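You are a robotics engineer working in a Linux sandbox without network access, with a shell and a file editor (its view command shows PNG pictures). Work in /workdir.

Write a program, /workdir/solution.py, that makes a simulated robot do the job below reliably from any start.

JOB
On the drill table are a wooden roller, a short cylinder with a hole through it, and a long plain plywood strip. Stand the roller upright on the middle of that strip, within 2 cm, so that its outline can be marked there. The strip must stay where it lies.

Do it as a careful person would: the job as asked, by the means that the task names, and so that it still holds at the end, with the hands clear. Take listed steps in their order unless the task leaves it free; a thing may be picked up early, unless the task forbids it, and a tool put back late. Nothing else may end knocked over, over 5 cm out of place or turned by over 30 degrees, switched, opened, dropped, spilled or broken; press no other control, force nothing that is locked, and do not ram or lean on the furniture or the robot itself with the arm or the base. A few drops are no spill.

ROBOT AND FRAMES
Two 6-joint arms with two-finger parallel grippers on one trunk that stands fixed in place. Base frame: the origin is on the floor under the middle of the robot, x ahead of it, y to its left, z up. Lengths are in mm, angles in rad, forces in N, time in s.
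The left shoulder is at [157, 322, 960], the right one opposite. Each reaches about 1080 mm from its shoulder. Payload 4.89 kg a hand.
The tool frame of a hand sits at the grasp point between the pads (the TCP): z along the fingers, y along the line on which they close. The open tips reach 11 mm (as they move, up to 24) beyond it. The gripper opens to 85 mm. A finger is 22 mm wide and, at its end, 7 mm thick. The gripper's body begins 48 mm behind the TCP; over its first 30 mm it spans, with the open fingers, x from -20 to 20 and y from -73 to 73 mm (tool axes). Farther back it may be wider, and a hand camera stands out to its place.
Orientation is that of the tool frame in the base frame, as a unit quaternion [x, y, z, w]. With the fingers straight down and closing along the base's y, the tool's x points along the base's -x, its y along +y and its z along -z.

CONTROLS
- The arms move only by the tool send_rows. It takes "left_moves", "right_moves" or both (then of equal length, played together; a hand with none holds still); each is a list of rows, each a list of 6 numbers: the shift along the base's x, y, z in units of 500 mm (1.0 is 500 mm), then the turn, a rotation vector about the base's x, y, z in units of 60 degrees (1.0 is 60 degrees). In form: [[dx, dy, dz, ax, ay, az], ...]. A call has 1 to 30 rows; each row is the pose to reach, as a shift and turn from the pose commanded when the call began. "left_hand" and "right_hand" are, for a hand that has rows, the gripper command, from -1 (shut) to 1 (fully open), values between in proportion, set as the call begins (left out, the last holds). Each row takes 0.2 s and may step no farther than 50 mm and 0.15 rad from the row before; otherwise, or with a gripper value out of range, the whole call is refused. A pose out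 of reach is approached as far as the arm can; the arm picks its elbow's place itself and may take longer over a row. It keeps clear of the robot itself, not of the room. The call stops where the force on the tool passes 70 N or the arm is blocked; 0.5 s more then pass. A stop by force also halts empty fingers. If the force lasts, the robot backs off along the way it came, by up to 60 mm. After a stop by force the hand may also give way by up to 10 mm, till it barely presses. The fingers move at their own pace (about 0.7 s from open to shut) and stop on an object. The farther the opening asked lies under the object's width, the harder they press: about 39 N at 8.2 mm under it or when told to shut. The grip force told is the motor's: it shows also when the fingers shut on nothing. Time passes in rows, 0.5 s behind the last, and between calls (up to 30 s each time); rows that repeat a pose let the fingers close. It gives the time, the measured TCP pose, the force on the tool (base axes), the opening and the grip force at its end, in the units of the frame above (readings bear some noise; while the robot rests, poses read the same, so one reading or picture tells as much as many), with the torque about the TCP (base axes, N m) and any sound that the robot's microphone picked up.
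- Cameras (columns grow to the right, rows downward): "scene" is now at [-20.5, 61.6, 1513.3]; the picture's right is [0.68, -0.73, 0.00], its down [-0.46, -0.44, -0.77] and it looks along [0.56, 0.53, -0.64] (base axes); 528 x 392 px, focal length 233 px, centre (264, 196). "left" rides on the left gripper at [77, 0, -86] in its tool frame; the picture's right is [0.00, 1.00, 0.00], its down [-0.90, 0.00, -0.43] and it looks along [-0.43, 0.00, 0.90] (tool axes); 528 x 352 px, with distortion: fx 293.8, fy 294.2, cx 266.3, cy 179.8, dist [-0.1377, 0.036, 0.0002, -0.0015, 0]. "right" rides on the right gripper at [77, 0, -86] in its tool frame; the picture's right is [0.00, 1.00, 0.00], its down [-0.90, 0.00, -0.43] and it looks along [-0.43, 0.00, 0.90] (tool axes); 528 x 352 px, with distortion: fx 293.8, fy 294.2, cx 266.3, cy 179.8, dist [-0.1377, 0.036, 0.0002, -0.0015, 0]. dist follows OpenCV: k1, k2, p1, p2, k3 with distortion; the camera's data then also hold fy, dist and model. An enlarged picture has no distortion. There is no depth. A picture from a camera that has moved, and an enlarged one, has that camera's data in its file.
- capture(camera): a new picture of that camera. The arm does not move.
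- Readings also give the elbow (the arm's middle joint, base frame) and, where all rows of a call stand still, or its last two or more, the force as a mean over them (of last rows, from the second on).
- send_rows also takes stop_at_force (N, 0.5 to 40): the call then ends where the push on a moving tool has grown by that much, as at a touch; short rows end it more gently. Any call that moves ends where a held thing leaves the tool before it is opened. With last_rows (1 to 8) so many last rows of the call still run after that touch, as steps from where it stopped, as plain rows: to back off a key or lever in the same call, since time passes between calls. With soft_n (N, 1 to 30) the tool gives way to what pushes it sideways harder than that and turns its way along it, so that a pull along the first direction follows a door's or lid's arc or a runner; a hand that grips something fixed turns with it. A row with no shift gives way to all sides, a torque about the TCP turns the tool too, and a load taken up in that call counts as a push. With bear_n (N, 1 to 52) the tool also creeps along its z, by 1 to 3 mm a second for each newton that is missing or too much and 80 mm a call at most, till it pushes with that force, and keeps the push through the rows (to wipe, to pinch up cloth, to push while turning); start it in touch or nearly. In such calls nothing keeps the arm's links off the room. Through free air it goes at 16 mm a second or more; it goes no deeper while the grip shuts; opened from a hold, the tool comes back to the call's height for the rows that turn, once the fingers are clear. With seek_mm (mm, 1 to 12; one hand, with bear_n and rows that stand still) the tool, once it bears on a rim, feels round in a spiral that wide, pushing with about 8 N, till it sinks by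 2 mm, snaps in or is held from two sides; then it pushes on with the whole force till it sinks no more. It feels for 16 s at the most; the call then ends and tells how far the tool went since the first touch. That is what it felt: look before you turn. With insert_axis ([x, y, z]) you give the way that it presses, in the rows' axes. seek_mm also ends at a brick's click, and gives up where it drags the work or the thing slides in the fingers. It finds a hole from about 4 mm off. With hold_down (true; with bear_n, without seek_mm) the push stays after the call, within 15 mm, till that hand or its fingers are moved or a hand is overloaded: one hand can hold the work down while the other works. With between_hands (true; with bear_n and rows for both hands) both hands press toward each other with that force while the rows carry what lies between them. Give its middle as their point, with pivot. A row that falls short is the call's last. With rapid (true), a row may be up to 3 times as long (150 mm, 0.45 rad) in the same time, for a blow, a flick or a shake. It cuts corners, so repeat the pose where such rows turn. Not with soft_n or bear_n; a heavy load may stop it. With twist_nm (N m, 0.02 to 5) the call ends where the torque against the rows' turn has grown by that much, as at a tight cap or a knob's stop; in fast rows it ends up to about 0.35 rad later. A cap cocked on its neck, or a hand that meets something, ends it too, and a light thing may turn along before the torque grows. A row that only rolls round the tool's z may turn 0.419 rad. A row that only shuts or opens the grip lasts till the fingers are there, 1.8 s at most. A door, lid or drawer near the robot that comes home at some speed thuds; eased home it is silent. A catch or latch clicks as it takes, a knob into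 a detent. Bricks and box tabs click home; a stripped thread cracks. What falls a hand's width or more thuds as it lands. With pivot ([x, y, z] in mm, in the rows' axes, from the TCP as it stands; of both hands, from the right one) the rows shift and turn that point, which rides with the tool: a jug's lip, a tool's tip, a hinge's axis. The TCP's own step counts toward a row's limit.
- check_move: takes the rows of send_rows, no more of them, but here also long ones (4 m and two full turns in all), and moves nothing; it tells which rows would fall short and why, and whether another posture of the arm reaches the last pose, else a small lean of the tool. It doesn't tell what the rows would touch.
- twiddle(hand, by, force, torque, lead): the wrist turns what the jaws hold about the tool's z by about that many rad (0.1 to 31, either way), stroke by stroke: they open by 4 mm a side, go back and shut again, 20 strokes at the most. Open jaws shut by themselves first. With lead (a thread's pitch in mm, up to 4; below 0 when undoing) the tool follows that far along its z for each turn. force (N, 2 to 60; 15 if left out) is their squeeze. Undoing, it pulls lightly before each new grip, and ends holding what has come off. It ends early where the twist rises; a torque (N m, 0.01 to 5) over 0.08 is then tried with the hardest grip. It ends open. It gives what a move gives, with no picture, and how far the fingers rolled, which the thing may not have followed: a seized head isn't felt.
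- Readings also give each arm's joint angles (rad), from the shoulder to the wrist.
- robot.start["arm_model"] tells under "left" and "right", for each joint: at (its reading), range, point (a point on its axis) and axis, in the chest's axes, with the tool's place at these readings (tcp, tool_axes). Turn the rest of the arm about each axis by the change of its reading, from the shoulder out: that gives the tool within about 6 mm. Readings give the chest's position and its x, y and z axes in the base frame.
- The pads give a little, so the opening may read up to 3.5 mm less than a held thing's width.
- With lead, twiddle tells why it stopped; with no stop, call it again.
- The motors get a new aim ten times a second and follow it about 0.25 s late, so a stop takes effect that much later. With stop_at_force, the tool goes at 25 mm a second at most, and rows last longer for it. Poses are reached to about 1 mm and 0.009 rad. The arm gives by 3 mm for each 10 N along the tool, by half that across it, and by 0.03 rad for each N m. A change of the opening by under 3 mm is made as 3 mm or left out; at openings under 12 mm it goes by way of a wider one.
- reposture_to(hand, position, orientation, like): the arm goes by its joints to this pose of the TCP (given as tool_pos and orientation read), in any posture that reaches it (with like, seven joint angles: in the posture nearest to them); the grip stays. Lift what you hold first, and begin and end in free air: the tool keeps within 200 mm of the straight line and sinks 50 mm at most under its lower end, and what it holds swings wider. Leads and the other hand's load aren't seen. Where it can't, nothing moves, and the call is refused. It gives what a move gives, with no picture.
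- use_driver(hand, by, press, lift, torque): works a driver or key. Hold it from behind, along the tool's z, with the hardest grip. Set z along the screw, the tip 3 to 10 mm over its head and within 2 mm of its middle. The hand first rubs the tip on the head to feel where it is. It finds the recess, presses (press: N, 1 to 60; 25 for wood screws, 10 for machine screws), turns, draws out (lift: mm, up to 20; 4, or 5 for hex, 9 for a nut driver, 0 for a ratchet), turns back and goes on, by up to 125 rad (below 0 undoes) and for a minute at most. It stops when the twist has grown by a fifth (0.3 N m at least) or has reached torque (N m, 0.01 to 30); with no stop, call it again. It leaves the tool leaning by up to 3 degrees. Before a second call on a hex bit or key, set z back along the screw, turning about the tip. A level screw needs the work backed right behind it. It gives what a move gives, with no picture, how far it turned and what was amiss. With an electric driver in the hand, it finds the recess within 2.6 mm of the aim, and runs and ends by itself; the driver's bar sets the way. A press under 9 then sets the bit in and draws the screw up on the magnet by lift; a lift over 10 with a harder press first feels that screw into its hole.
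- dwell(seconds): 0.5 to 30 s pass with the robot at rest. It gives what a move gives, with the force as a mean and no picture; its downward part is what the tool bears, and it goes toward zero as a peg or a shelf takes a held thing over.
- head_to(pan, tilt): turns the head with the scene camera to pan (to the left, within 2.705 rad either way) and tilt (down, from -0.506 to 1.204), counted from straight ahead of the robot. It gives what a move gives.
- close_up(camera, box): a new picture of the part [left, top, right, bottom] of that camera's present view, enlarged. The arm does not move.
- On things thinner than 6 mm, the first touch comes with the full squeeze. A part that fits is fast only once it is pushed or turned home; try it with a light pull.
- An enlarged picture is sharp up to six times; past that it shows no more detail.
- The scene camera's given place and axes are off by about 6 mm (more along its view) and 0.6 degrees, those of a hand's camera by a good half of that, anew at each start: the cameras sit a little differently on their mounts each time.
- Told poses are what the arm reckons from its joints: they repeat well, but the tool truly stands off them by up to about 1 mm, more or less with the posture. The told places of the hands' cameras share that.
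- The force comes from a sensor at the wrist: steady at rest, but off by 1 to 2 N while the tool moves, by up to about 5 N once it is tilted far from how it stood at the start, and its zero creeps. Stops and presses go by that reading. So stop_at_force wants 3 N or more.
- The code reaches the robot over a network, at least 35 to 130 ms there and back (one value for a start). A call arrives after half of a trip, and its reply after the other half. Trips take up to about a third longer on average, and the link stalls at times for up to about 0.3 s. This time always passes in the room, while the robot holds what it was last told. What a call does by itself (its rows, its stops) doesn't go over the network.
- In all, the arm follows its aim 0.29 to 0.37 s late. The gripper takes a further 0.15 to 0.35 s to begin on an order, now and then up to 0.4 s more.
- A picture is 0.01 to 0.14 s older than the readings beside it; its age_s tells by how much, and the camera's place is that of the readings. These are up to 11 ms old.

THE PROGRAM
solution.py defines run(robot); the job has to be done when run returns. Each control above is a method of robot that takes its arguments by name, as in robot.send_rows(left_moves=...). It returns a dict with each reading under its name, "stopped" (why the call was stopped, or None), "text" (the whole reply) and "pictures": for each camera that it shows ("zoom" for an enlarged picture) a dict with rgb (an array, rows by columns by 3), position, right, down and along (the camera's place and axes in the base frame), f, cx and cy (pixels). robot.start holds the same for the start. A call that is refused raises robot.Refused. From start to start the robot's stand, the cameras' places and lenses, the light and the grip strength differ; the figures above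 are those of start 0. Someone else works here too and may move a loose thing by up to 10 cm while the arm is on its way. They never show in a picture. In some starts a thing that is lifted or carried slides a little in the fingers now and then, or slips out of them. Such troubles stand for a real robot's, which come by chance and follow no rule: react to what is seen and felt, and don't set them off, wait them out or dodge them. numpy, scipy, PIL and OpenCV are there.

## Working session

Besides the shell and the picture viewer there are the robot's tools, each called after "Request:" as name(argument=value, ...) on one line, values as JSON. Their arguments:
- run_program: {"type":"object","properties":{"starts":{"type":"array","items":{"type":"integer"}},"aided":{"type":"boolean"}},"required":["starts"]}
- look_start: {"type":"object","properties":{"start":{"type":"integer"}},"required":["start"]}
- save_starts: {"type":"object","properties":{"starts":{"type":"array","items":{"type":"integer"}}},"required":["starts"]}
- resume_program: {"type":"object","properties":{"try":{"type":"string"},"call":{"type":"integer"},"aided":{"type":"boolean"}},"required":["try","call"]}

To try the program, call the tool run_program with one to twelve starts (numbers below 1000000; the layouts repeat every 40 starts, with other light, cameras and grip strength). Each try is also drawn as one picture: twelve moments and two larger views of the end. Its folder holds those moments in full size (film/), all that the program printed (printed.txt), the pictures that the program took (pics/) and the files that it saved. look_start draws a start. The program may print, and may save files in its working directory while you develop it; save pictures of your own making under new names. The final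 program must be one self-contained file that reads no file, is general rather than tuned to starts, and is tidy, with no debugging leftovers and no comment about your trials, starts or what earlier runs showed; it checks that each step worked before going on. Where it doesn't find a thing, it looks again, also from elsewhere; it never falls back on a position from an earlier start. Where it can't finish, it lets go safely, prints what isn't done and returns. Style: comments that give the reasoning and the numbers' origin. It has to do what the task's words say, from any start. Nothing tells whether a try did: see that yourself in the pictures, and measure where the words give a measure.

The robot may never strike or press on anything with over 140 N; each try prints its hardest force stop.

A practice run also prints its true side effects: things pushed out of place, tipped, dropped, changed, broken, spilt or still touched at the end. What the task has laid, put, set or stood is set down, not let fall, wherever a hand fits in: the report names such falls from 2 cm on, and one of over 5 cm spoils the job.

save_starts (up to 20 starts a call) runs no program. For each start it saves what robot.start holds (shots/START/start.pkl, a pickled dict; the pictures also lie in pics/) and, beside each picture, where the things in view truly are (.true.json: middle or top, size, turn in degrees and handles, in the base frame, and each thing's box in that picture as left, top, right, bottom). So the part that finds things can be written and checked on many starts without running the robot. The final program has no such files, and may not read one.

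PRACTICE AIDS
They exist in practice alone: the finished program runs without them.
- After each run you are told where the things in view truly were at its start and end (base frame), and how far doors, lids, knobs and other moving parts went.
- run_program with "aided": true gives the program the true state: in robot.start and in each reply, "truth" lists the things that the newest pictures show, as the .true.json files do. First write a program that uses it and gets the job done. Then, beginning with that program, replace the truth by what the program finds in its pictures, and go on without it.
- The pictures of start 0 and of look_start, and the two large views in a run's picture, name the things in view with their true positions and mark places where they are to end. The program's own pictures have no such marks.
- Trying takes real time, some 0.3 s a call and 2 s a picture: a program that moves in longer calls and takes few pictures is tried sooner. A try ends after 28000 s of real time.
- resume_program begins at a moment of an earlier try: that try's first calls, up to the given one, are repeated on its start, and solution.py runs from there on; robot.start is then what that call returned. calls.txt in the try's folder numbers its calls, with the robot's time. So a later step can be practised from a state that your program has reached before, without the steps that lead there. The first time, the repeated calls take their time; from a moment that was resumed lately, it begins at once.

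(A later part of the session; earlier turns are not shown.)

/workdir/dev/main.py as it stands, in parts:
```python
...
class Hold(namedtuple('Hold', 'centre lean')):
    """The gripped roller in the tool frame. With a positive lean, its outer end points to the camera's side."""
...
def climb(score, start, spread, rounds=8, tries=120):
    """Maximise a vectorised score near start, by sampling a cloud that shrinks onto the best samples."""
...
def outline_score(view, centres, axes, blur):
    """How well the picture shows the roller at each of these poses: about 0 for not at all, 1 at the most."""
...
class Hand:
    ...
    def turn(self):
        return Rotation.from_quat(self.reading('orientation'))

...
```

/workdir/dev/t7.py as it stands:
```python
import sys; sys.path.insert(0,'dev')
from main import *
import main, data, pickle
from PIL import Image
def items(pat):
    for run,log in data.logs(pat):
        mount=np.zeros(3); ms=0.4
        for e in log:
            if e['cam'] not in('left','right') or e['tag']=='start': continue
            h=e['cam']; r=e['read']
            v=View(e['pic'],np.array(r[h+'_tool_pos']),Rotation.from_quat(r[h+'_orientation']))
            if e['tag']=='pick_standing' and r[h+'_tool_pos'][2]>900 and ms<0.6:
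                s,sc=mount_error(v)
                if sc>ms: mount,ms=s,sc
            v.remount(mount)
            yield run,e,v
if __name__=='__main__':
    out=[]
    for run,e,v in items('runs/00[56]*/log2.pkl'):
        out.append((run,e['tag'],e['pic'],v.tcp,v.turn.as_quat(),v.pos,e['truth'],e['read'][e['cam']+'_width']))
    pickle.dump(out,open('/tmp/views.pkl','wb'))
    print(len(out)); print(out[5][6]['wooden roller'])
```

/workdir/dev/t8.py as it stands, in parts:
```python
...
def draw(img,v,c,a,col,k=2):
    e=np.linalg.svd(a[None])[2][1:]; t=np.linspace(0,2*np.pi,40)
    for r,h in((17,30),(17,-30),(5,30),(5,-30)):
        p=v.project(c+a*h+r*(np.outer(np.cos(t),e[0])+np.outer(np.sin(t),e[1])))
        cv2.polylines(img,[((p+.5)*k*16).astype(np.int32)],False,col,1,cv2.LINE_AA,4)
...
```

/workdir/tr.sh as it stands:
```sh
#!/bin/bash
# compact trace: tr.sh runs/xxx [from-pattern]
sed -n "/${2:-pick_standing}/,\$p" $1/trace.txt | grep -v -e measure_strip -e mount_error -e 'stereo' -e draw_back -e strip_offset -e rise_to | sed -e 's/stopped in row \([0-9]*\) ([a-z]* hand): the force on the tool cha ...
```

Request:
run_program(starts=[0,1,2,4,5,6,7,8], aided=true)

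```text
start 0: the program ran to its end; ended at 51 s after 39 calls; force stops 1, the hardest at 71 N; side effects: none; picture: runs/008_start0/film.png
truly, at the start (base frame, mm): wooden roller middle [660.0, 330.0, 855.0], turned -90.0 degrees; plywood strip middle [733.0, 474.0, 850.0], turned -57.0 degrees; clear case lid middle [288.0, 846.0, 1015.0], turned to 0.0 degrees (shut 0.0, open 120.0); dowel case middle [288.0, 863.0, 980.0], turned -90.0 degrees; disc sander middle [340.0, 930.0, 1177.0], turned -90.0 degrees; gear slider middle [841.0, 234.0, 1091.0], slid to -0.0 (shut 0.0, open 22.0); support board middle [697.0, 439.0, 834.0], turned -57.0 degrees
truly, at the end (base frame, mm): wooden roller middle [732.0, 476.0, 888.0], turned -79.0 degrees; plywood strip middle [733.0, 474.0, 850.0], turned -57.0 degrees; gear slider middle [841.0, 234.0, 1091.0], slid to -0.0 (shut 0.0, open 22.0); electric drill middle [889.0, 313.0, 1120.0], slid to -0.0 (shut 0.0, open 48.0); orange clamp lever middle [922.0, 407.0, 1104.0], turned to -0.0 degrees (shut 0.0, open 80.0); chuck sleeve middle [863.0, 270.0, 990.0], turned to 0.0 degrees (shut 0.0, open 180.0); drill chuck middle [863.0, 270.0, 981.0], turned to 0.0 degrees (shut 0.0, open 360.0); support board middle [697.0, 440.0, 834.0], turned -57.0 degrees; drill bit middle [863.0, 270.0, 920.0], turned -90.0 degrees; drill carriage middle [1009.0, 395.0, 1035.0], slid to -0.0 (shut 0.0, open 27.0); backing board middle [832.0, 232.0, 834.0], turned -57.0 degrees; clamp trigger middle [961.0, 189.0, 998.0], turned to -0.0 degrees (shut 0.0, open 14.0); drill fence middle [918.0, 309.0, 852.0], slid to 0.0 (shut 0.0, open 20.0); boom crank middle [1017.0, 494.0, 978.0], turned to -0.0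 degrees (shut 0.0, open 280.0)
truly, parts that move: clear case lid turns from 0 (shut) to 120 (open) degrees: 0 at the start, 0 to 0 on the way, 0 at the end; gear slider slides from 0 (shut) to 22 (open) mm: -0 at the start, -0 to -0 on the way, -0 at the end; electric drill slides from 0 (shut) to 48 (open) mm: -0 at the start, -0 to -0 on the way, -0 at the end; orange clamp lever turns from 0 (shut) to 80 (open) degrees: -0 at the start, -0 to -0 on the way, -0 at the end; chuck sleeve turns from 0 (shut) to 180 (open) degrees: 0 at the start, 0 to 0 on the way, 0 at the end; drill chuck turns from 0 (shut) to 360 (open) degrees: 0 at the start, 0 to 0 on the way, 0 at the end; clamp trigger turns from 0 (shut) to 14 (open) degrees: -0 at the start, -0 to -0 on the way, -0 at the end; drill carriage slides from 0 (shut) to 27 (open) mm: -0 at the start, -0 to -0 on the way, -0 at the end
Done: the roller stands upright on the strip, 1 mm from its middle.

start 1: the program ran to its end; ended at 91 s after 61 calls; force stops 0; side effects: none; picture: runs/008_start1/film.png
truly, at the start (base frame, mm): wooden roller middle [771.0, -304.0, 855.0], turned -135.0 degrees; plywood strip middle [924.0, -254.0, 850.0], turned -102.0 degrees; chuck sleeve middle [872.0, -490.0, 990.0], turned to 0.0 degrees (shut 0.0, open 180.0); drill chuck middle [872.0, -490.0, 981.0], turned to 0.0 degrees (shut 0.0, open 360.0); electric drill middle [921.0, -478.0, 1120.0], slid to -0.0 (shut 0.0, open 48.0); clamp trigger middle [884.0, -617.0, 999.0], turned to -0.0 degrees (shut 0.0, open 14.0); drill bit middle [872.0, -490.0, 920.0], turned -135.0 degrees; bar clamp middle [895.0, -619.0, 898.0], turned -102.0 degrees; backing board middle [823.0, -494.0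, 834.0], turned -102.0 degrees; stop block middle [858.0, -577.0, 863.0], turned -102.0 degrees; clamp jaw middle [898.0, -620.0, 934.0], slid to 50.2 (shut 0.0, open 100.0)
truly, at the end (base frame, mm): wooden roller middle [926.0, -251.0, 888.0], turned 11.0 degrees; plywood strip middle [924.0, -254.0, 850.0], turned -102.0 degrees; electric drill middle [921.0, -478.0, 1120.0], slid to -0.0 (shut 0.0, open 48.0); chuck sleeve middle [872.0, -490.0, 990.0], turned to 0.0 degrees (shut 0.0, open 180.0); drill chuck middle [872.0, -490.0, 981.0], turned to 0.0 degrees (shut 0.0, open 360.0); support board middle [874.0, -252.0, 834.0], turned -102.0 degrees; drill bit middle [872.0, -490.0, 920.0], turned -135.0 degrees; drill carriage middle [1064.0, -504.0, 1035.0], slid to -0.0 (shut 0.0, open 27.0); backing board middle [823.0, -494.0, 834.0], turned -102.0 degrees; drill fence middle [939.0, -501.0, 852.0], slid to 0.0 (shut 0.0, open 20.0); boom crank middle [1139.0, -440.0, 978.0], turned to -0.0 degrees (shut 0.0, open 280.0)
truly, parts that move: chuck sleeve turns from 0 (shut) to 180 (open) degrees: 0 at the start, 0 to 0 on the way, 0 at the end; drill chuck turns from 0 (shut) to 360 (open) degrees: 0 at the start, 0 to 0 on the way, 0 at the end; electric drill slides from 0 (shut) to 48 (open) mm: -0 at the start, -0 to -0 on the way, -0 at the end; clamp trigger turns from 0 (shut) to 14 (open) degrees: -0 at the start, -0 to -0 on the way, -0 at the end; clamp jaw slides from 0 (shut) to 100 (open) mm: 50.2 at the start, 50.2 to 50.2 on the way, 50.2 at the end; orange clamp lever turns from 0 (shut) to 80 (open) degrees: -0 at the start, -0 to -0 on the way, -0 at the end; drill carriage slides from 0 (shut) to 27 (open) mm: -0 at the start, -0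 to -0 on the way, -0 at the end; drill fence slides from 0 (shut) to 20 (open) mm: 0 at the start, 0 to 0 on the way, 0 at the end
Done: the roller stands upright on the strip, 2 mm from its middle.

start 2: the program ran to its end; ended at 89 s after 64 calls; force stops 0; side effects: none; picture: runs/008_start2/film.png
truly, at the start (base frame, mm): wooden roller middle [735.0, -269.0, 855.0], turned -135.0 degrees; plywood strip middle [889.0, -218.0, 850.0], turned -102.0 degrees; chuck sleeve middle [837.0, -454.0, 990.0], turned to 0.0 degrees (shut 0.0, open 180.0); drill chuck middle [837.0, -454.0, 981.0], turned to 0.0 degrees (shut 0.0, open 360.0); drill bit middle [837.0, -454.0, 920.0], turned -135.0 degrees; electric drill middle [886.0, -442.0, 1120.0], slid to -0.0 (shut 0.0, open 48.0); backing board middle [788.0, -459.0, 834.0], turned -102.0 degrees; bar clamp middle [860.0, -584.0, 898.0], turned -102.0 degrees; stop block middle [823.0, -542.0, 863.0], turned -102.0 degrees; clamp jaw middle [863.0, -584.0, 934.0], slid to 50.2 (shut 0.0, open 100.0); drill fence middle [903.0, -466.0, 852.0], slid to 0.0 (shut 0.0, open 20.0); orange clamp lever middle [975.0, -399.0, 1104.0], turned to -0.0 degrees (shut 0.0, open 80.0); support board middle [839.0, -217.0, 834.0], turned -102.0 degrees; drill carriage middle [1028.0, -469.0, 1035.0], slid to -0.0 (shut 0.0, open 27.0)
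truly, at the end (base frame, mm): wooden roller middle [887.0, -213.0, 888.0], turned 55.0 degrees; plywood strip middle [889.0, -218.0, 850.0], turned -102.0 degrees; electric drill middle [886.0, -442.0, 1120.0], slid to -0.0 (shut 0.0, open 48.0); orange clamp lever middle [975.0, -399.0, 1104.0], turned to -0.0 degrees (shut 0.0, open 80.0); chuck sleeve middle [837.0, -454.0, 990.0], turned to 0.0 degrees (shut 0.0, open 180.0); drill chuck middle [837.0, -454.0, 981.0], turned to 0.0 degrees (shut 0.0, open 360.0); support board middle [839.0, -217.0, 834.0], turned -102.0 degrees; drill bit middle [837.0, -454.0, 920.0], turned -135.0 degrees; drill carriage middle [1028.0, -469.0, 1035.0], slid to -0.0 (shut 0.0, open 27.0); backing board middle [788.0, -459.0, 834.0], turned -102.0 degrees; drill fence middle [903.0, -466.0, 852.0], slid to 0.0 (shut 0.0, open 20.0); boom crank middle [1104.0, -405.0, 978.0], turned to -0.0 degrees (shut 0.0, open 280.0)
truly, parts that move: chuck sleeve turns from 0 (shut) to 180 (open) degrees: 0 at the start, 0 to 0 on the way, 0 at the end; drill chuck turns from 0 (shut) to 360 (open) degrees: 0 at the start, 0 to 0 on the way, 0 at the end; electric drill slides from 0 (shut) to 48 (open) mm: -0 at the start, -0 to -0 on the way, -0 at the end; clamp jaw slides from 0 (shut) to 100 (open) mm: 50.2 at the start, 50.2 to 50.2 on the way, 50.2 at the end; drill fence slides from 0 (shut) to 20 (open) mm: 0 at the start, 0 to 0 on the way, 0 at the end; orange clamp lever turns from 0 (shut) to 80 (open) degrees: -0 at the start, -0 to -0 on the way, -0 at the end; drill carriage slides from 0 (shut) to 27 (open) mm: -0 at the start, -0 to -0 on the way, -0 at the end; gear slider slides from 0 (shut) to 22 (open) mm: -0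 at the start, -0 to -0 on the way, -0 at the end
Done: the roller stands upright on the strip, 4 mm from its middle.

start 4: the program ran to its end; ended at 100 s after 65 calls; force stops 0; side effects: none; picture: runs/008_start4/film.png
truly, at the start (base frame, mm): wooden roller middle [771.0, -304.0, 855.0], turned -135.0 degrees; plywood strip middle [924.0, -254.0, 850.0], turned -102.0 degrees; chuck sleeve middle [872.0, -490.0, 990.0], turned to 0.0 degrees (shut 0.0, open 180.0); drill chuck middle [872.0, -490.0, 981.0], turned to 0.0 degrees (shut 0.0, open 360.0); clamp trigger middle [884.0, -617.0, 999.0], turned to -0.0 degrees (shut 0.0, open 14.0); electric drill middle [921.0, -478.0, 1120.0], slid to -0.0 (shut 0.0, open 48.0); bar clamp middle [895.0, -619.0, 898.0], turned -102.0 degrees; drill bit middle [872.0, -490.0, 920.0], turned -135.0 degrees; clamp jaw middle [898.0, -620.0, 934.0], slid to 50.2 (shut 0.0, open 100.0); stop block middle [858.0, -577.0, 863.0], turned -102.0 degrees; backing board middle [823.0, -494.0, 834.0], turned -102.0 degrees
truly, at the end (base frame, mm): wooden roller middle [925.0, -256.0, 888.0], turned 11.0 degrees; plywood strip middle [924.0, -254.0, 850.0], turned -102.0 degrees; electric drill middle [921.0, -478.0, 1120.0], slid to -0.0 (shut 0.0, open 48.0); chuck sleeve middle [872.0, -490.0, 990.0], turned to 0.0 degrees (shut 0.0, open 180.0); drill chuck middle [872.0, -490.0, 981.0], turned to 0.0 degrees (shut 0.0, open 360.0); support board middle [874.0, -252.0, 834.0], turned -102.0 degrees; drill bit middle [872.0, -490.0, 920.0], turned -135.0 degrees; drill carriage middle [1064.0, -504.0, 1035.0], slid to -0.0 (shut 0.0, open 27.0); backing board middle [823.0, -494.0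, 834.0], turned -102.0 degrees; drill fence middle [939.0, -501.0, 852.0], slid to 0.0 (shut 0.0, open 20.0); boom crank middle [1139.0, -440.0, 978.0], turned to -0.0 degrees (shut 0.0, open 280.0)
truly, parts that move: chuck sleeve turns from 0 (shut) to 180 (open) degrees: 0 at the start, 0 to 0 on the way, 0 at the end; drill chuck turns from 0 (shut) to 360 (open) degrees: 0 at the start, 0 to 0 on the way, 0 at the end; clamp trigger turns from 0 (shut) to 14 (open) degrees: -0 at the start, -0 to -0 on the way, -0 at the end; electric drill slides from 0 (shut) to 48 (open) mm: -0 at the start, -0 to -0 on the way, -0 at the end; clamp jaw slides from 0 (shut) to 100 (open) mm: 50.2 at the start, 50.2 to 50.2 on the way, 50.2 at the end; gear slider slides from 0 (shut) to 22 (open) mm: -0 at the start, -0 to -0 on the way, -0 at the end; drill run switch slides from 0 (shut) to 16 (open) mm: 0 at the start, 0 to 0 on the way, 0 at the end; orange clamp lever turns from 0 (shut) to 80 (open) degrees: -0 at the start, -0 to -0 on the way, -0 at the end
Done: the roller stands upright on the strip, 3 mm from its middle.

start 5: the program ran to its end; ended at 127 s after 84 calls; force stops 0; side effects: none; picture: runs/008_start5/film.png
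truly, at the start (base frame, mm): wooden roller middle [735.0, -269.0, 855.0], turned -135.0 degrees; plywood strip middle [889.0, -218.0, 850.0], turned -102.0 degrees; clamp trigger middle [849.0, -581.0, 999.0], turned to -0.0 degrees (shut 0.0, open 14.0); chuck sleeve middle [837.0, -454.0, 990.0], turned to 0.0 degrees (shut 0.0, open 180.0); drill chuck middle [837.0, -454.0, 981.0], turned to 0.0 degrees (shut 0.0, open 360.0); electric drill middle [886.0, -442.0, 1120.0], slid to -0.0 (shut 0.0, open 48.0); bar clamp middle [860.0, -584.0, 898.0], turned -102.0 degrees; drill bit middle [837.0, -454.0, 920.0], turned -135.0 degrees; clamp jaw middle [863.0, -584.0, 934.0], slid to 50.2 (shut 0.0, open 100.0); stop block middle [823.0, -542.0, 863.0], turned -102.0 degrees; backing board middle [788.0, -459.0, 834.0], turned -102.0 degrees; clear case lid middle [837.0, 359.0, 1015.0], turned to 0.0 degrees (shut 0.0, open 120.0); feed lever middle [980.0, -542.0, 1098.0], turned to -0.0 degrees (shut 0.0, open 100.0); orange clamp lever middle [975.0, -399.0, 1104.0], turned to -0.0 degrees (shut 0.0, open 80.0); dowel case middle [849.0, 371.0, 980.0], turned -135.0 degrees
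truly, at the end (base frame, mm): wooden roller middle [885.0, -218.0, 888.0], turned 56.0 degrees; plywood strip middle [889.0, -218.0, 850.0], turned -102.0 degrees; electric drill middle [886.0, -442.0, 1120.0], slid to -0.0 (shut 0.0, open 48.0); orange clamp lever middle [975.0, -399.0, 1104.0], turned to -0.0 degrees (shut 0.0, open 80.0); chuck sleeve middle [837.0, -454.0, 990.0], turned to 0.0 degrees (shut 0.0, open 180.0); drill chuck middle [837.0, -454.0, 981.0], turned to 0.0 degrees (shut 0.0, open 360.0); support board middle [839.0, -217.0, 834.0], turned -102.0 degrees; drill bit middle [837.0, -454.0, 920.0], turned -135.0 degrees; drill carriage middle [1028.0, -469.0, 1035.0], slid to -0.0 (shut 0.0, open 27.0); backing board middle [788.0, -459.0, 834.0], turned -102.0 degrees; drill fence middle [903.0, -466.0, 852.0], slid to 0.0 (shut 0.0, open 20.0); boom crank middle [1104.0, -405.0, 978.0], turned to -0.0 degrees (shut 0.0, open 280.0)
truly, parts that move: clamp trigger turns from 0 (shut) to 14 (open) degrees: -0 at the start, -0 to -0 on the way, -0 at the end; chuck sleeve turns from 0 (shut) to 180 (open) degrees: 0 at the start, 0 to 0 on the way, 0 at the end; drill chuck turns from 0 (shut) to 360 (open) degrees: 0 at the start, 0 to 0 on the way, 0 at the end; electric drill slides from 0 (shut) to 48 (open) mm: -0 at the start, -0 to -0 on the way, -0 at the end; clamp jaw slides from 0 (shut) to 100 (open) mm: 50.2 at the start, 50.2 to 50.2 on the way, 50.2 at the end; clear case lid turns from 0 (shut) to 120 (open) degrees: 0 at the start, 0 to 0 on the way, 0 at the end; feed lever turns from 0 (shut) to 100 (open) degrees: -0 at the start, -0 to -0 on the way, -0 at the end; orange clamp lever turns from 0 (shut) to 80 (open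) degrees: -0 at the start, -0 to -0 on the way, -0 at the end
Done: the roller stands upright on the strip, 4 mm from its middle.

start 6: the program ran to its end; ended at 150 s after 87 calls; force stops 0; side effects: none; picture: runs/008_start6/film.png
truly, at the start (base frame, mm): wooden roller middle [660.0, 330.0, 855.0], turned -90.0 degrees; plywood strip middle [733.0, 474.0, 850.0], turned -57.0 degrees; disc sander middle [340.0, 930.0, 1177.0], turned -90.0 degrees; dowel case middle [288.0, 863.0, 980.0], turned -90.0 degrees; support board middle [697.0, 439.0, 834.0], turned -57.0 degrees
truly, at the end (base frame, mm): wooden roller middle [733.0, 478.0, 888.0], turned 100.0 degrees; plywood strip middle [733.0, 474.0, 850.0], turned -57.0 degrees; electric drill middle [889.0, 313.0, 1120.0], slid to -0.0 (shut 0.0, open 48.0); orange clamp lever middle [922.0, 407.0, 1104.0], turned to -0.0 degrees (shut 0.0, open 80.0); chuck sleeve middle [863.0, 270.0, 990.0], turned to 0.0 degrees (shut 0.0, open 180.0); drill chuck middle [863.0, 270.0, 981.0], turned to 0.0 degrees (shut 0.0, open 360.0); support board middle [697.0, 439.0, 834.0], turned -57.0 degrees; drill bit middle [863.0, 270.0, 920.0], turned -90.0 degrees; drill carriage middle [1009.0, 395.0, 1035.0], slid to -0.0 (shut 0.0, open 27.0); backing board middle [832.0, 233.0, 834.0], turned -57.0 degrees; clamp trigger middle [961.0, 189.0, 998.0], turned to -0.0 degrees (shut 0.0, open 14.0); drill fence middle [918.0, 309.0, 852.0], slid to 0.0 (shut 0.0, open 20.0); boom crank middle [1017.0, 494.0, 978.0], turned to -0.0 degrees (shut 0.0, open 280.0)
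truly, parts that move: electric drill slides from 0 (shut) to 48 (open) mm: -0 at the start, -0 to -0 on the way, -0 at the end; orange clamp lever turns from 0 (shut) to 80 (open) degrees: -0 at the start, -0 to -0 on the way, -0 at the end; gear slider slides from 0 (shut) to 22 (open) mm: -0 at the start, -0 to -0 on the way, -0 at the end; chuck sleeve turns from 0 (shut) to 180 (open) degrees: 0 at the start, 0 to 0 on the way, 0 at the end; drill chuck turns from 0 (shut) to 360 (open) degrees: 0 at the start, 0 to 0 on the way, 0 at the end; clamp trigger turns from 0 (shut) to 14 (open) degrees: -0 at the start, -0 to -0 on the way, -0 at the end; drill carriage slides from 0 (shut) to 27 (open) mm: -0 at the start, -0 to -0 on the way, -0 at the end; drill fence slides from 0 (shut) to 20 (open) mm: 0 at the start, 0 to 0 on the way, 0 at the end
Done: the roller stands upright on the strip, 2 mm from its middle.

start 7: the program ran to its end; ended at 100 s after 65 calls; force stops 4, the hardest at 70 N; side effects: none; picture: runs/008_start7/film.png
truly, at the start (base frame, mm): wooden roller middle [771.0, -304.0, 855.0], turned -135.0 degrees; plywood strip middle [924.0, -254.0, 850.0], turned -102.0 degrees; bar clamp middle [895.0, -619.0, 898.0], turned -102.0 degrees; clamp trigger middle [884.0, -617.0, 999.0], turned to -0.0 degrees (shut 0.0, open 14.0); drill bit middle [872.0, -490.0, 920.0], turned -135.0 degrees; backing board middle [823.0, -494.0, 834.0], turned -102.0 degrees; electric drill middle [921.0, -478.0, 1120.0], slid to -0.0 (shut 0.0, open 48.0); stop block middle [858.0, -577.0, 863.0], turned -102.0 degrees; clamp jaw middle [898.0, -620.0, 934.0], slid to 50.2 (shut 0.0, open 100.0)
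truly, at the end (base frame, mm): wooden roller middle [925.0, -251.0, 888.0], turned 100.0 degrees; plywood strip middle [924.0, -254.0, 850.0], turned -102.0 degrees; electric drill middle [921.0, -478.0, 1120.0], slid to -0.0 (shut 0.0, open 48.0); chuck sleeve middle [872.0, -490.0, 990.0], turned to 0.0 degrees (shut 0.0, open 180.0); drill chuck middle [872.0, -490.0, 981.0], turned to 0.0 degrees (shut 0.0, open 360.0); support board middle [874.0, -252.0, 834.0], turned -102.0 degrees; drill bit middle [872.0, -490.0, 920.0], turned -135.0 degrees; drill carriage middle [1064.0, -504.0, 1035.0], slid to -0.0 (shut 0.0, open 27.0); backing board middle [823.0, -494.0, 834.0], turned -102.0 degrees; drill fence middle [939.0, -501.0, 852.0], slid to 0.0 (shut 0.0, open 20.0); boom crank middle [1139.0, -440.0, 978.0], turned to -0.0 degrees (shut 0.0, open 280.0)
truly, parts that move: clamp trigger turns from 0 (shut) to 14 (open) degrees: -0 at the start, -0 to -0 on the way, -0 at the end; electric drill slides from 0 (shut) to 48 (open) mm: -0 at the start, -0 to -0 on the way, -0 at the end; clamp jaw slides from 0 (shut) to 100 (open) mm: 50.2 at the start, 50.2 to 50.2 on the way, 50.2 at the end; gear slider slides from 0 (shut) to 22 (open) mm: -0 at the start, -0 to -0 on the way, -0 at the end; chuck sleeve turns from 0 (shut) to 180 (open) degrees: 0 at the start, 0 to 0 on the way, 0 at the end; drill chuck turns from 0 (shut) to 360 (open) degrees: 0 at the start, 0 to 0 on the way, 0 at the end; orange clamp lever turns from 0 (shut) to 80 (open) degrees: -0 at the start, -0 to -0 on the way, -0 at the end; drill carriage slides from 0 (shut) to 27 (open) mm: -0 at the start, -0 to -0 on the way, -0 at the end
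Done: the roller stands upright on the strip, 2 mm from its middle.

start 8: the program ran to its end; ended at 155 s after 94 calls; force stops 0; side effects: none; picture: runs/008_start8/film.png
truly, at the start (base frame, mm): wooden roller middle [735.0, -269.0, 855.0], turned -135.0 degrees; plywood strip middle [889.0, -218.0, 850.0], turned -102.0 degrees; gear slider middle [796.0, -465.0, 1091.0], slid to -0.0 (shut 0.0, open 22.0); chuck sleeve middle [837.0, -454.0, 990.0], turned to 0.0 degrees (shut 0.0, open 180.0); drill bit middle [837.0, -454.0, 920.0], turned -135.0 degrees; electric drill middle [886.0, -442.0, 1120.0], slid to -0.0 (shut 0.0, open 48.0); backing board middle [788.0, -459.0, 834.0], turned -102.0 degrees; bar clamp middle [860.0, -584.0, 898.0], turned -102.0 degrees; stop block middle [823.0, -542.0, 863.0], turned -102.0 degrees; clamp jaw middle [863.0, -584.0, 934.0], slid to 50.2 (shut 0.0, open 100.0); support board middle [839.0, -217.0, 834.0], turned -102.0 degrees
truly, at the end (base frame, mm): wooden roller middle [892.0, -213.0, 888.0], turned 145.0 degrees; plywood strip middle [889.0, -218.0, 850.0], turned -102.0 degrees; electric drill middle [886.0, -442.0, 1120.0], slid to -0.0 (shut 0.0, open 48.0); orange clamp lever middle [975.0, -399.0, 1104.0], turned to -0.0 degrees (shut 0.0, open 80.0); chuck sleeve middle [837.0, -454.0, 990.0], turned to 0.0 degrees (shut 0.0, open 180.0); support board middle [839.0, -217.0, 834.0], turned -102.0 degrees; drill chuck middle [837.0, -454.0, 981.0], turned to 0.0 degrees (shut 0.0, open 360.0); drill bit middle [837.0, -454.0, 920.0], turned -135.0 degrees; drill carriage middle [1028.0, -469.0, 1035.0], slid to -0.0 (shut 0.0, open 27.0); backing board middle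 [788.0, -459.0, 834.0], turned -102.0 degrees; drill fence middle [903.0, -466.0, 852.0], slid to 0.0 (shut 0.0, open 20.0); boom crank middle [1104.0, -405.0, 978.0], turned to -0.0 degrees (shut 0.0, open 280.0)
truly, parts that move: gear slider slides from 0 (shut) to 22 (open) mm: -0 at the start, -0 to -0 on the way, -0 at the end; chuck sleeve turns from 0 (shut) to 180 (open) degrees: 0 at the start, 0 to 0 on the way, 0 at the end; electric drill slides from 0 (shut) to 48 (open) mm: -0 at the start, -0 to -0 on the way, -0 at the end; clamp jaw slides from 0 (shut) to 100 (open) mm: 50.2 at the start, 50.2 to 50.2 on the way, 50.2 at the end; drill chuck turns from 0 (shut) to 360 (open) degrees: 0 at the start, 0 to 0 on the way, 0 at the end; orange clamp lever turns from 0 (shut) to 80 (open) degrees: -0 at the start, -0 to -0 on the way, -0 at the end; clamp trigger turns from 0 (shut) to 14 (open) degrees: -0 at the start, -0 to -0 on the way, -0 at the end; drill carriage slides from 0 (shut) to 27 (open) mm: -0 at the start, -0 to -0 on the way, -0 at the end
Done: the roller stands upright on the strip, 3 mm from its middle.
```

```bash
cd /workdir; echo == 0; ./tr.sh runs/008_start0 CASE | head -8 | cut -c1-230; echo == 7; ./tr.sh runs/008_start7 CASE | head -30 | cut -c1-230; for s in 1 2 4 5 6 8; do echo == $s; ./tr.sh runs/008_start$s CASE | grep -e CASE -e lying -e 'let_go' -e TOUCH -e stopped | sed 's/_misplace.//' | cut -c1-150; done
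```

```text
== 0
CASE sink 2 38
_misplace/carry/leg/bring 24.3 [660 330 905] w 34.1 | ro [660, 329, 902] 1 in [ 0 -1 3]
 rih (0.62,([0.12,-0.07,5.41]),lean=0.01))
CASE FAULT
_misplace/carry/leg/bring 28.2 stopped in row 5 (left hand): the force on the tool passed its limit at 71 N (the readings are from after the [654 363 866] w 32.4 | ro [65
 rih (0.55,([3.53,-0.1,5.92]),lean=0.03))
_misplace/carry/leg/bring 30.4 [655 364 907] w 32.4 | ro [651, 361, 904] 2 in [ 5 -0 3]
 rih (0.63,([3.86,0.11,5.7]),lean=0.04))
== 7
CASE put 45 0 88 0.7
_misplace 28.7 [ 755 -277 912] w 34.3 | ro [757, -277, 910] 0 in [-2 0 2]
 rih (0.54,([-1.13,-0.19,4.34]),lean=0.01))
_misplace/bring 33.6 stopped in row 19 (right hand): the force on the tool passed its limit at 70 N (the readings are from after th [ 878 -293 916] w 34.3 | ro [879, -291
_misplace 34.2 stopped in row 1 (right hand): the force on the tool passed its limit at 70 N (the readings are from after the [ 878 -299 916] w 33.3 | ro [876, -294, 916]
CASE END
let_go/grip 34.9 stopped in row 1 (right hand): the force on the tool passed its limit at 70 N (the readings are from after the [ 888 -294 916] w 43.2 | ro [858, -302, 86
let_go/grip 36.9 [ 888 -294 915] w 84.8 | ro [852, -304, 859] 90 in [53 28 31]
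 sr (0.15,([1006.39,-384.27,862.02]))
 sr (0.16,([687.97,-494.67,867.48]))
 lying_roller (0.46,([850.25,-300.71,853.58]),axis=([0.7,0.71,0.01])))
pl 49.9 [ 850 -301 944] w 84.8 | ro [852, -304, 859] 90 in 
pl 51.4 [ 852 -302 914] w 84.8 | ro [852, -304, 859] 90 in [27 -2 47]
pl/grip 53.3 [ 852 -302 914] w 50.7 | ro [852, -304, 859] 90 in [27 -2 47]
pl 54.5 [ 845 -310 904] w 50.7 | ro [852, -304, 859] 90 in [14 -1 44]
pl 58.9 [ 845 -310 871] w 50.7 | ro [852, -304, 859] 90 in [-2 -1 14]
pl/close_on/grip 61.3 [ 845 -310 871] w 32.5 | ro [852, -303, 859] 90 in [-2 -0 15]
carry/leg/bring 62.7 [ 844 -309 901] w 32.5 | ro [851, -303, 890] 89 in [-2 -0 14]
 rih (0.65,([-2.33,0.69,14.25]),lean=-1.07))
carry/leg/bring 65.9 [ 848 -268 901] w 32.5 | ro [856, -271, 889] 90 in [-2 -1 15]
 rih (0.49,([-1.35,-0.46,14.12]),lean=-1.07))
carry/leg/bring 67.9 [ 853 -236 900] w 32.5 | ro [861, -238, 889] 89 in [-2 -0 14]
 rih (0.48,([-1.53,-0.08,13.98]),lean=-1.07))
carry/leg/bring 74.3 [ 850 -235 908] w 32.5 | ro [860, -236, 897] 33 in [-3 1 15]
carry/leg/bring 76.5 [ 848 -234 909] w 32.5 | ro [859, -237, 900] 1 in [-3 0 14]
 rih (0.58,([-4.42,0.04,13.12]),lean=-1.06))
carry/leg/bring 80.6 [ 915 -250 912] w 32.5 | ro [926, -252, 902] 1 in [-3 0 14]
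 rih (0.63,([-5.36,-0.14,13.98]),lean=-1.07))
carry/set_down/bring 82.2 [ 915 -248 911] w 32.5 | ro [925, -251, 902] 1 in [-3 1 14]
carry/set_down/lower 86.0 TOUCH16 [ 915 -248 898] w 32.5 | ro [925, -251, 888] 1 in [-4 0 14]
== 1
CASE slip 2 0.25
CASE FAULT
let_go/grip 31.0 [ 815 -268 907] w 84.7 | ro [733, -304, 841] 90 in 
 lying_roller (0.65,([733.32,-301.13,840.9]),axis=([1.,0.07,-0])))
carry/set_down/lower 77.0 TOUCH14 [ 916 -248 898] w 32.5 | ro [927, -251, 888] 1 in [-3 0 15]
let_go/grip 79.3 [ 916 -248 898] w 85.0 | ro [926, -251, 888] 0 in [-4 1 14]
== 2
CASE drop 4 0.55
CASE FAULT
let_go/grip 33.5 [ 889 -216 907] w 84.7 | ro [818, -201, 859] 90 in 
 lying_roller (0.70,([818.31,-200.4,856.68]),axis=([-0.98,0.21,0.02])))
carry/set_down/lower 75.9 TOUCH14 [ 878 -211 898] w 32.5 | ro [887, -213, 888] 0 in [-4 0 13]
let_go/grip 78.0 [ 878 -211 898] w 85.0 | ro [887, -213, 888] 0 in [-4 0 13]
== 4
CASE slip 4 0.55
CASE FAULT
let_go/grip 39.4 [ 925 -254 906] w 85.2 | ro [846, -248, 859] 90 in 
 lying_roller (0.70,([845.84,-249.98,858.78]),axis=([-0.97,0.26,-0])))
carry/set_down/lower 85.8 TOUCH15 [ 916 -255 898] w 32.4 | ro [925, -256, 888] 1 in [-4 -1 13]
let_go/grip 88.3 [ 916 -254 898] w 84.8 | ro [925, -256, 888] 0 in [-4 -0 13]
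== 5
CASE put 40 -112 0 0.7
bring 32.1 stopped in row 6 (right hand): the held thing left the tool; the commanded pose is now the measured one [ 745 -227 949] w 0.0 | ro [718, -1
CASE END
let_go/grip 41.4 [ 745 -227 879] w 85.1 | ro [719, -191, 841] 90 in [49 31 8]
 lying_roller (0.70,([718.87,-192.43,841.37]),axis=([-0.97,0.24,-0.02])))
let_go/grip 66.6 [ 709 -190 903] w 85.1 | ro [727, -216, 841] 90 in [ 10 -22 66]
 lying_roller (0.68,([726.62,-217.23,842.51]),axis=([-0.96,0.27,-0.03])))
carry/set_down/lower 113.2 TOUCH15 [ 880 -217 903] w 32.6 | ro [887, -218, 889] 4 in [-7 -0 14]
let_go/grip 115.8 [ 880 -217 903] w 85.1 | ro [885, -218, 888] 0 in [-8 0 13]
== 6
CASE put 20 -38 85 0.7
bring 36.9 stopped in row 19 (left hand): the held thing left the tool; the commanded pose is now the measured one [712 434 918] w 7.2 | ro [713, 416,
37.7 TOUCH1 [712 435 918] w 23.5 | ro [713, 416, 859] 90 in [51 8 35]
CASE END
let_go/grip 39.7 [712 435 918] w 85.2 | ro [713, 416, 859] 90 in [51 8 35]
 lying_roller (0.67,([710.89,414.54,859.85]),axis=([-0.44,0.9,-0.04])))
pl 62.1 TOUCH15 [708 424 881] w 51.1 | ro [713, 416, 859] 90 in [ 2 1 24]
pl/move_clear/lay_down/lower 84.4 TOUCH21 [675 440 878] w 60.0 | ro [676, 441, 859] 90 in [-1 0 19]
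let_go/grip 86.0 [675 441 878] w 85.2 | ro [676, 441, 859] 90 in [-1 -0 19]
 lying_roller (0.72,([674.7,440.68,857.55]),axis=([-0.45,0.89,0])))
carry/set_down/lower 136.0 TOUCH13 [718 468 895] w 32.4 | ro [733, 478, 888] 1 in [ 1 0 19]
let_go/grip 138.2 [718 468 895] w 85.2 | ro [733, 478, 888] 0 in [ 1 0 19]
== 8
CASE put 140 -170 -60 0.7
35.2 TOUCH3 [ 695 -312 858] w 32.6 | ro [696, -315, 858] 43 in [-2 0 2]
CASE END
let_go/grip 37.0 [ 694 -312 858] w 85.1 | ro [666, -296, 841] 90 in [ 29 -22 -2]
 lying_roller (0.60,([666.62,-293.02,839.62]),axis=([-0.29,0.96,0.01])))
carry/set_down/lower 89.7 TOUCH15 [ 872 -209 902] w 32.6 | ro [883, -212, 891] 17 in [ 2 1 15]
let_go/grip 92.2 [ 872 -209 902] w 85.1 | ro [831, -203, 859] 90 in [-59 3 5]
 lying_roller (0.67,([830.24,-200.68,856.64]),axis=([0.99,-0.12,-0.02])))
carry/set_down/lower 141.4 TOUCH12 [ 881 -211 894] w 32.6 | ro [892, -213, 888] 1 in [ 1 -0 12]
let_go/grip 144.0 [ 881 -211 894] w 84.7 | ro [892, -213, 888] 0 in [ 1 -0 12]
```

```bash
cd /workdir; echo == 5; ./tr.sh runs/008_start5 lying_roller | head -13 | cut -c1-170;  echo == 8; ./tr.sh runs/008_start8 close_on | sed -n '/pl.close_on/,$p' | head -20; echo; ./tr.sh runs/008_start5 lying_roller | tail -16; cat > dev/t9.py <<'EOF'
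import sys; sys.path.insert(0,'dev')
from t7 import *
from t8 import draw
ims=[]
for run,e,v in items(sys.argv[1]+'/log2.pkl'):
    if 'check_hold' in e['tag'] and 'carry' in e['tag']:
        ims.append(np.ascontiguousarray(e['pic']['rgb'])[60:,110:420])
a=int(sys.argv[2]); ims=ims[a:]
ims=ims[:10]+[np.zeros_like(ims[0])]*(10-len(ims))
Image.fromarray(np.vstack([np.hstack(ims[:5]),np.hstack(ims[5:10])])).save('/tmp/a.png')
EOF
python3 dev/t9.py runs/008_start8 0
```

```text
== 5
 lying_roller (0.70,([718.87,-192.43,841.37]),axis=([-0.97,0.24,-0.02])))
pl 52.1 [ 719 -193 931] w 85.1 | ro [719, -191, 841] 90 in 
pl 53.5 [ 718 -192 896] w 85.1 | ro [719, -191, 841] 90 in [26 1 48]
pl/grip 55.3 [ 718 -192 895] w 51.1 | ro [719, -191, 841] 90 in [26 1 48]
pl 56.7 [ 709 -189 888] w 51.1 | ro [719, -191, 841] 90 in [13 0 46]
pl 61.0 [ 709 -190 852] w 51.1 | ro [719, -191, 841] 90 in [-3 2 14]
pl/close_on/grip 62.7 [ 709 -190 852] w 32.6 | ro [718, -192, 841] 90 in [-3 0 13]
carry/leg/bring 64.4 [ 709 -190 903] w 32.6 | ro [718, -191, 866] 98 in [10 1 37]
let_go/grip 66.6 [ 709 -190 903] w 85.1 | ro [727, -216, 841] 90 in [ 10 -22 66]
 sr (0.18,([1034.29,-385.45,793.74]))
 sr (0.21,([923.41,-435.46,867.23]))
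 lying_roller (0.68,([726.62,-217.23,842.51]),axis=([-0.96,0.27,-0.03])))
pl 77.2 [ 726 -217 932] w 85.1 | ro [727, -216, 841] 90 in 
== 8
pl/close_on/grip 61.1 [ 664 -286 851] w 32.6 | ro [667, -296, 841] 90 in [-5 -0 14]
carry/leg/bring 62.9 [ 665 -286 900] w 32.6 | ro [668, -296, 891] 90 in [-5 0 13]
 rih (0.48,([-0.85,1.15,21.16]),lean=-0.88))
carry/leg/bring 64.5 [ 665 -286 912] w 32.6 | ro [668, -296, 903] 90 in [-5 -0 13]
 rih (0.61,([-1.39,1.07,22.51]),lean=-0.88))
carry/leg/bring 67.8 [ 735 -246 912] w 32.6 | ro [740, -247, 899] 86 in [ 2 -0 14]
 rih (0.47,([6.89,0.51,26.31]),lean=-0.69))
carry/leg/bring 69.6 [ 735 -246 925] w 32.6 | ro [740, -247, 911] 86 in [ 2 -0 15]
 rih (0.60,([7.97,0.41,25.42]),lean=-0.69))
carry/leg/bring 72.8 [ 820 -198 924] w 32.6 | ro [826, -200, 911] 86 in [ 1 -0 15]
 rih (0.59,([7.06,-0.05,26.49]),lean=-0.69))
carry/leg/bring 79.2 [ 807 -196 918] w 32.6 | ro [816, -198, 907] 24 in [ 1 -0 14]
carry/leg/bring 80.6 [ 805 -196 917] w 32.6 | ro [815, -198, 907] 18 in [ 1 0 14]
 rih (0.62,([7.79,0.16,25.66]),lean=-0.71))
carry/leg/bring 84.5 [ 866 -208 915] w 32.6 | ro [876, -211, 905] 17 in [ 1 1 14]
 rih (0.62,([8.18,-0.14,24.33]),lean=-0.71))
carry/set_down/bring 86.1 [ 872 -209 915] w 32.6 | ro [883, -212, 905] 17 in [ 2 0 15]
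carry/set_down/lower 89.7 TOUCH15 [ 872 -209 902] w 32.6 | ro [883, -212, 891] 17 in [ 2 1 15]
 rih (0.64,([8.46,0.26,24.67]),lean=-0.70))
let_go/grip 92.2 [ 872 -209 902] w 85.1 | ro [831, -203, 859] 90 in [-59 3 5]

carry/leg/bring 91.6 [ 767 -208 902] w 32.6 | ro [777, -210, 892] 90 in [-4 0 14]
 rih (0.58,([-2.36,-0.58,13.34]),lean=-1.07))
carry/leg/bring 93.9 [ 816 -201 902] w 32.6 | ro [826, -203, 892] 90 in [-4 0 14]
 rih (0.57,([-2.83,-0.44,13.24]),lean=-1.08))
carry/leg/bring 100.2 [ 815 -202 910] w 32.6 | ro [825, -202, 899] 33 in [-4 0 14]
carry/leg/bring 102.4 [ 815 -202 912] w 32.6 | ro [824, -204, 900] 6 in [-7 0 14]
 rih (0.65,([-4.04,-1.35,12.97]),lean=-0.92))
carry/leg/bring 104.2 [ 816 -203 915] w 32.6 | ro [824, -204, 901] 4 in [-6 -0 15]
 rih (0.71,([-4.05,-1.43,13.95]),lean=-0.90))
carry/leg/bring 108.1 [ 880 -217 915] w 32.6 | ro [887, -218, 901] 4 in [-7 -0 14]
 rih (0.67,([-4.08,-1.45,14.2]),lean=-0.90))
carry/set_down/bring 109.7 [ 880 -217 916] w 32.6 | ro [887, -218, 902] 4 in [-6 -0 14]
carry/set_down/lower 113.2 TOUCH15 [ 880 -217 903] w 32.6 | ro [887, -218, 889] 4 in [-7 -0 14]
 rih (0.69,([-3.36,-1.5,14.64]),lean=-0.88))
let_go/grip 115.8 [ 880 -217 903] w 85.1 | ro [885, -218, 888] 0 in [-8 0 13]
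 sr (0.68,([884.45,-218.05,887.9]))
```

View /tmp/a.png

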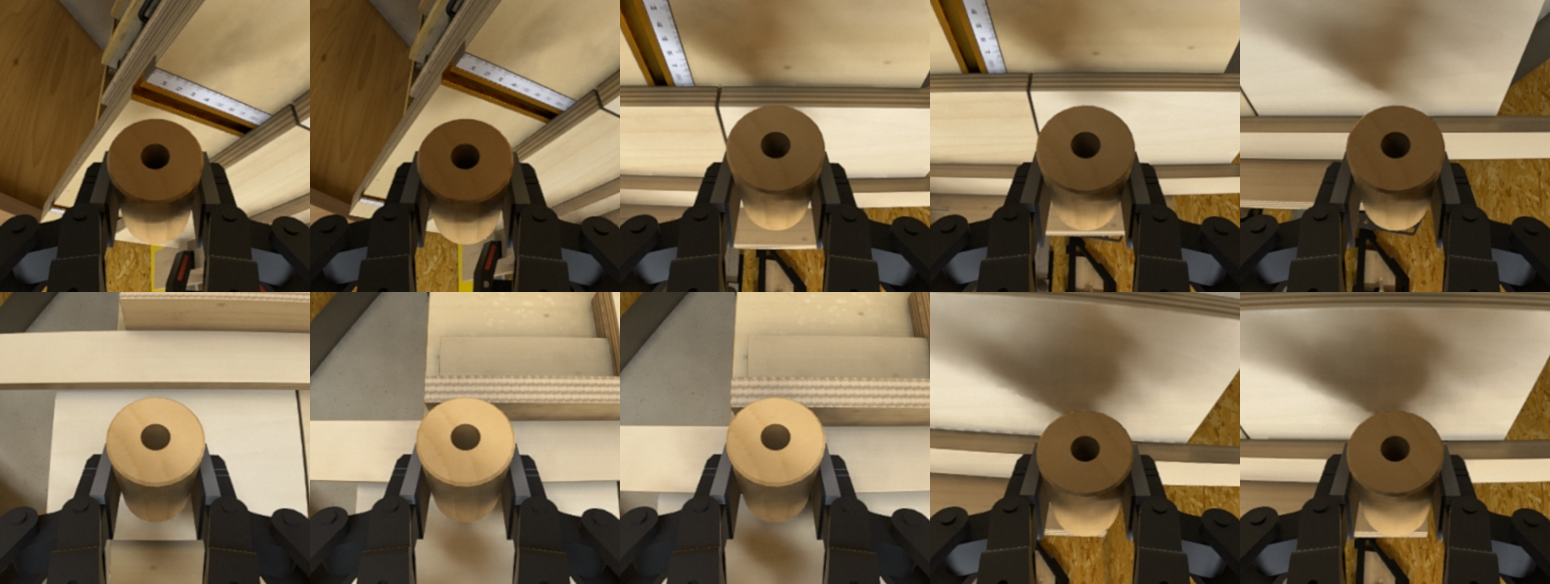

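```bash
cd /workdir; cat > dev/t11.py <<'EOF'
import sys; sys.path.insert(0,'dev')
from t7 import *
from t8 import draw
ims=[];k=0
for run,e,v in items('runs/008_start8/log2.pkl'):
    if 'check_hold' in e['tag'] and 'carry' in e['tag']:
        k+=1
        if k in (1,5,7):
            c=np.array(e['truth']['wooden roller']['centre']); ct=v.turn.inv().apply(c-v.tcp)
            l0=-1.07 if k==1 else -1.0
            def score(p): return outline_score(v, v.tcp + v.turn.apply(p[:, :3]), v.turn.apply(Hold(None,p[:,3]).axis), 1.5)
            fit={1:[-.85,1.15,21.16,-.88],5:[7.06,-.05,26.49,-.69],7:[8.18,-.14,24.33,-.71]}[k]
            print('mount',v.turn.inv().apply(v.pos-v.told).round(1),'true',ct.round(1),score(np.array([np.r_[ct,l0]])),'fit',score(np.array([fit])))
            for dl in np.arange(-1.2,-0.55,0.1):
                p,s=climb(lambda q:score(np.c_[q,np.full(len(q),dl)]),ct+[(dl-l0)*20,0,(dl-l0)*20],[3,1,3],rounds=12); print('  %.2f'%dl,p.round(1),'%.2f'%s,end=';')
            print()
            img=cv2.resize(np.ascontiguousarray(e['pic']['rgb']),None,fx=4,fy=4,interpolation=cv2.INTER_CUBIC)
            draw(img,v,c,v.turn.apply(Hold(None,l0).axis),(0,255,0),4)
            draw(img,v,v.tcp+v.turn.apply(fit[:3]),v.turn.apply(Hold(None,fit[3]).axis),(255,0,0),4)
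            ims.append(img[600:1300,800:1330])
Image.fromarray(np.hstack(ims)).save('/tmp/a.png')
EOF
python3 dev/t11.py
```

```text
mount [ 3.6  0.4 -3.1] true [-5.2  0.1 13.3] [0.02635555] fit [0.6089522]
  -1.20 [-1.1  1.2  6.5] 0.38;  -1.10 [-3.   1.2 14.2] 0.46;  -1.00 [-3.4  1.  19.5] 0.49;  -0.90 [-2.4  1.1 23.1] 0.62;  -0.80 [ 1.8  1.3 21.6] 0.59;  -0.70 [ 2.9  1.2 25.7] 0.59;  -0.60 [ 4.9  1.5 27.9] 0.51;
mount [ 3.6  0.4 -3.1] true [ 1.4 -0.4 14.6] [0.09245833] fit [0.57346955]
  -1.20 [ 4.9 -0.1  4. ] 0.31;  -1.10 [ 3.9 -0.  10.6] 0.39;  -1.00 [ 3.2  0.1 16.6] 0.57;  -0.90 [ 5.4  0.1 17.3] 0.54;  -0.80 [ 4.2  0.  25.7] 0.56;  -0.70 [ 7.5 -0.  25.5] 0.59;  -0.60 [10.9  0.  26. ] 0.47;
mount [ 3.6  0.4 -3.1] true [ 1.1  0.6 14.3] [0.08771621] fit [0.61661227]
  -1.20 [5.3 0.1 3.3] 0.40;  -1.10 [4.8 0.1 8.8] 0.51;  -1.00 [ 4.9  0.1 13.5] 0.67;  -0.90 [ 6.7  0.1 16.2] 0.68;  -0.80 [ 7.5  0.2 20.2] 0.64;  -0.70 [12.2  0.2 18.7] 0.67;  -0.60 [10.9  0.3 26. ] 0.52;
```

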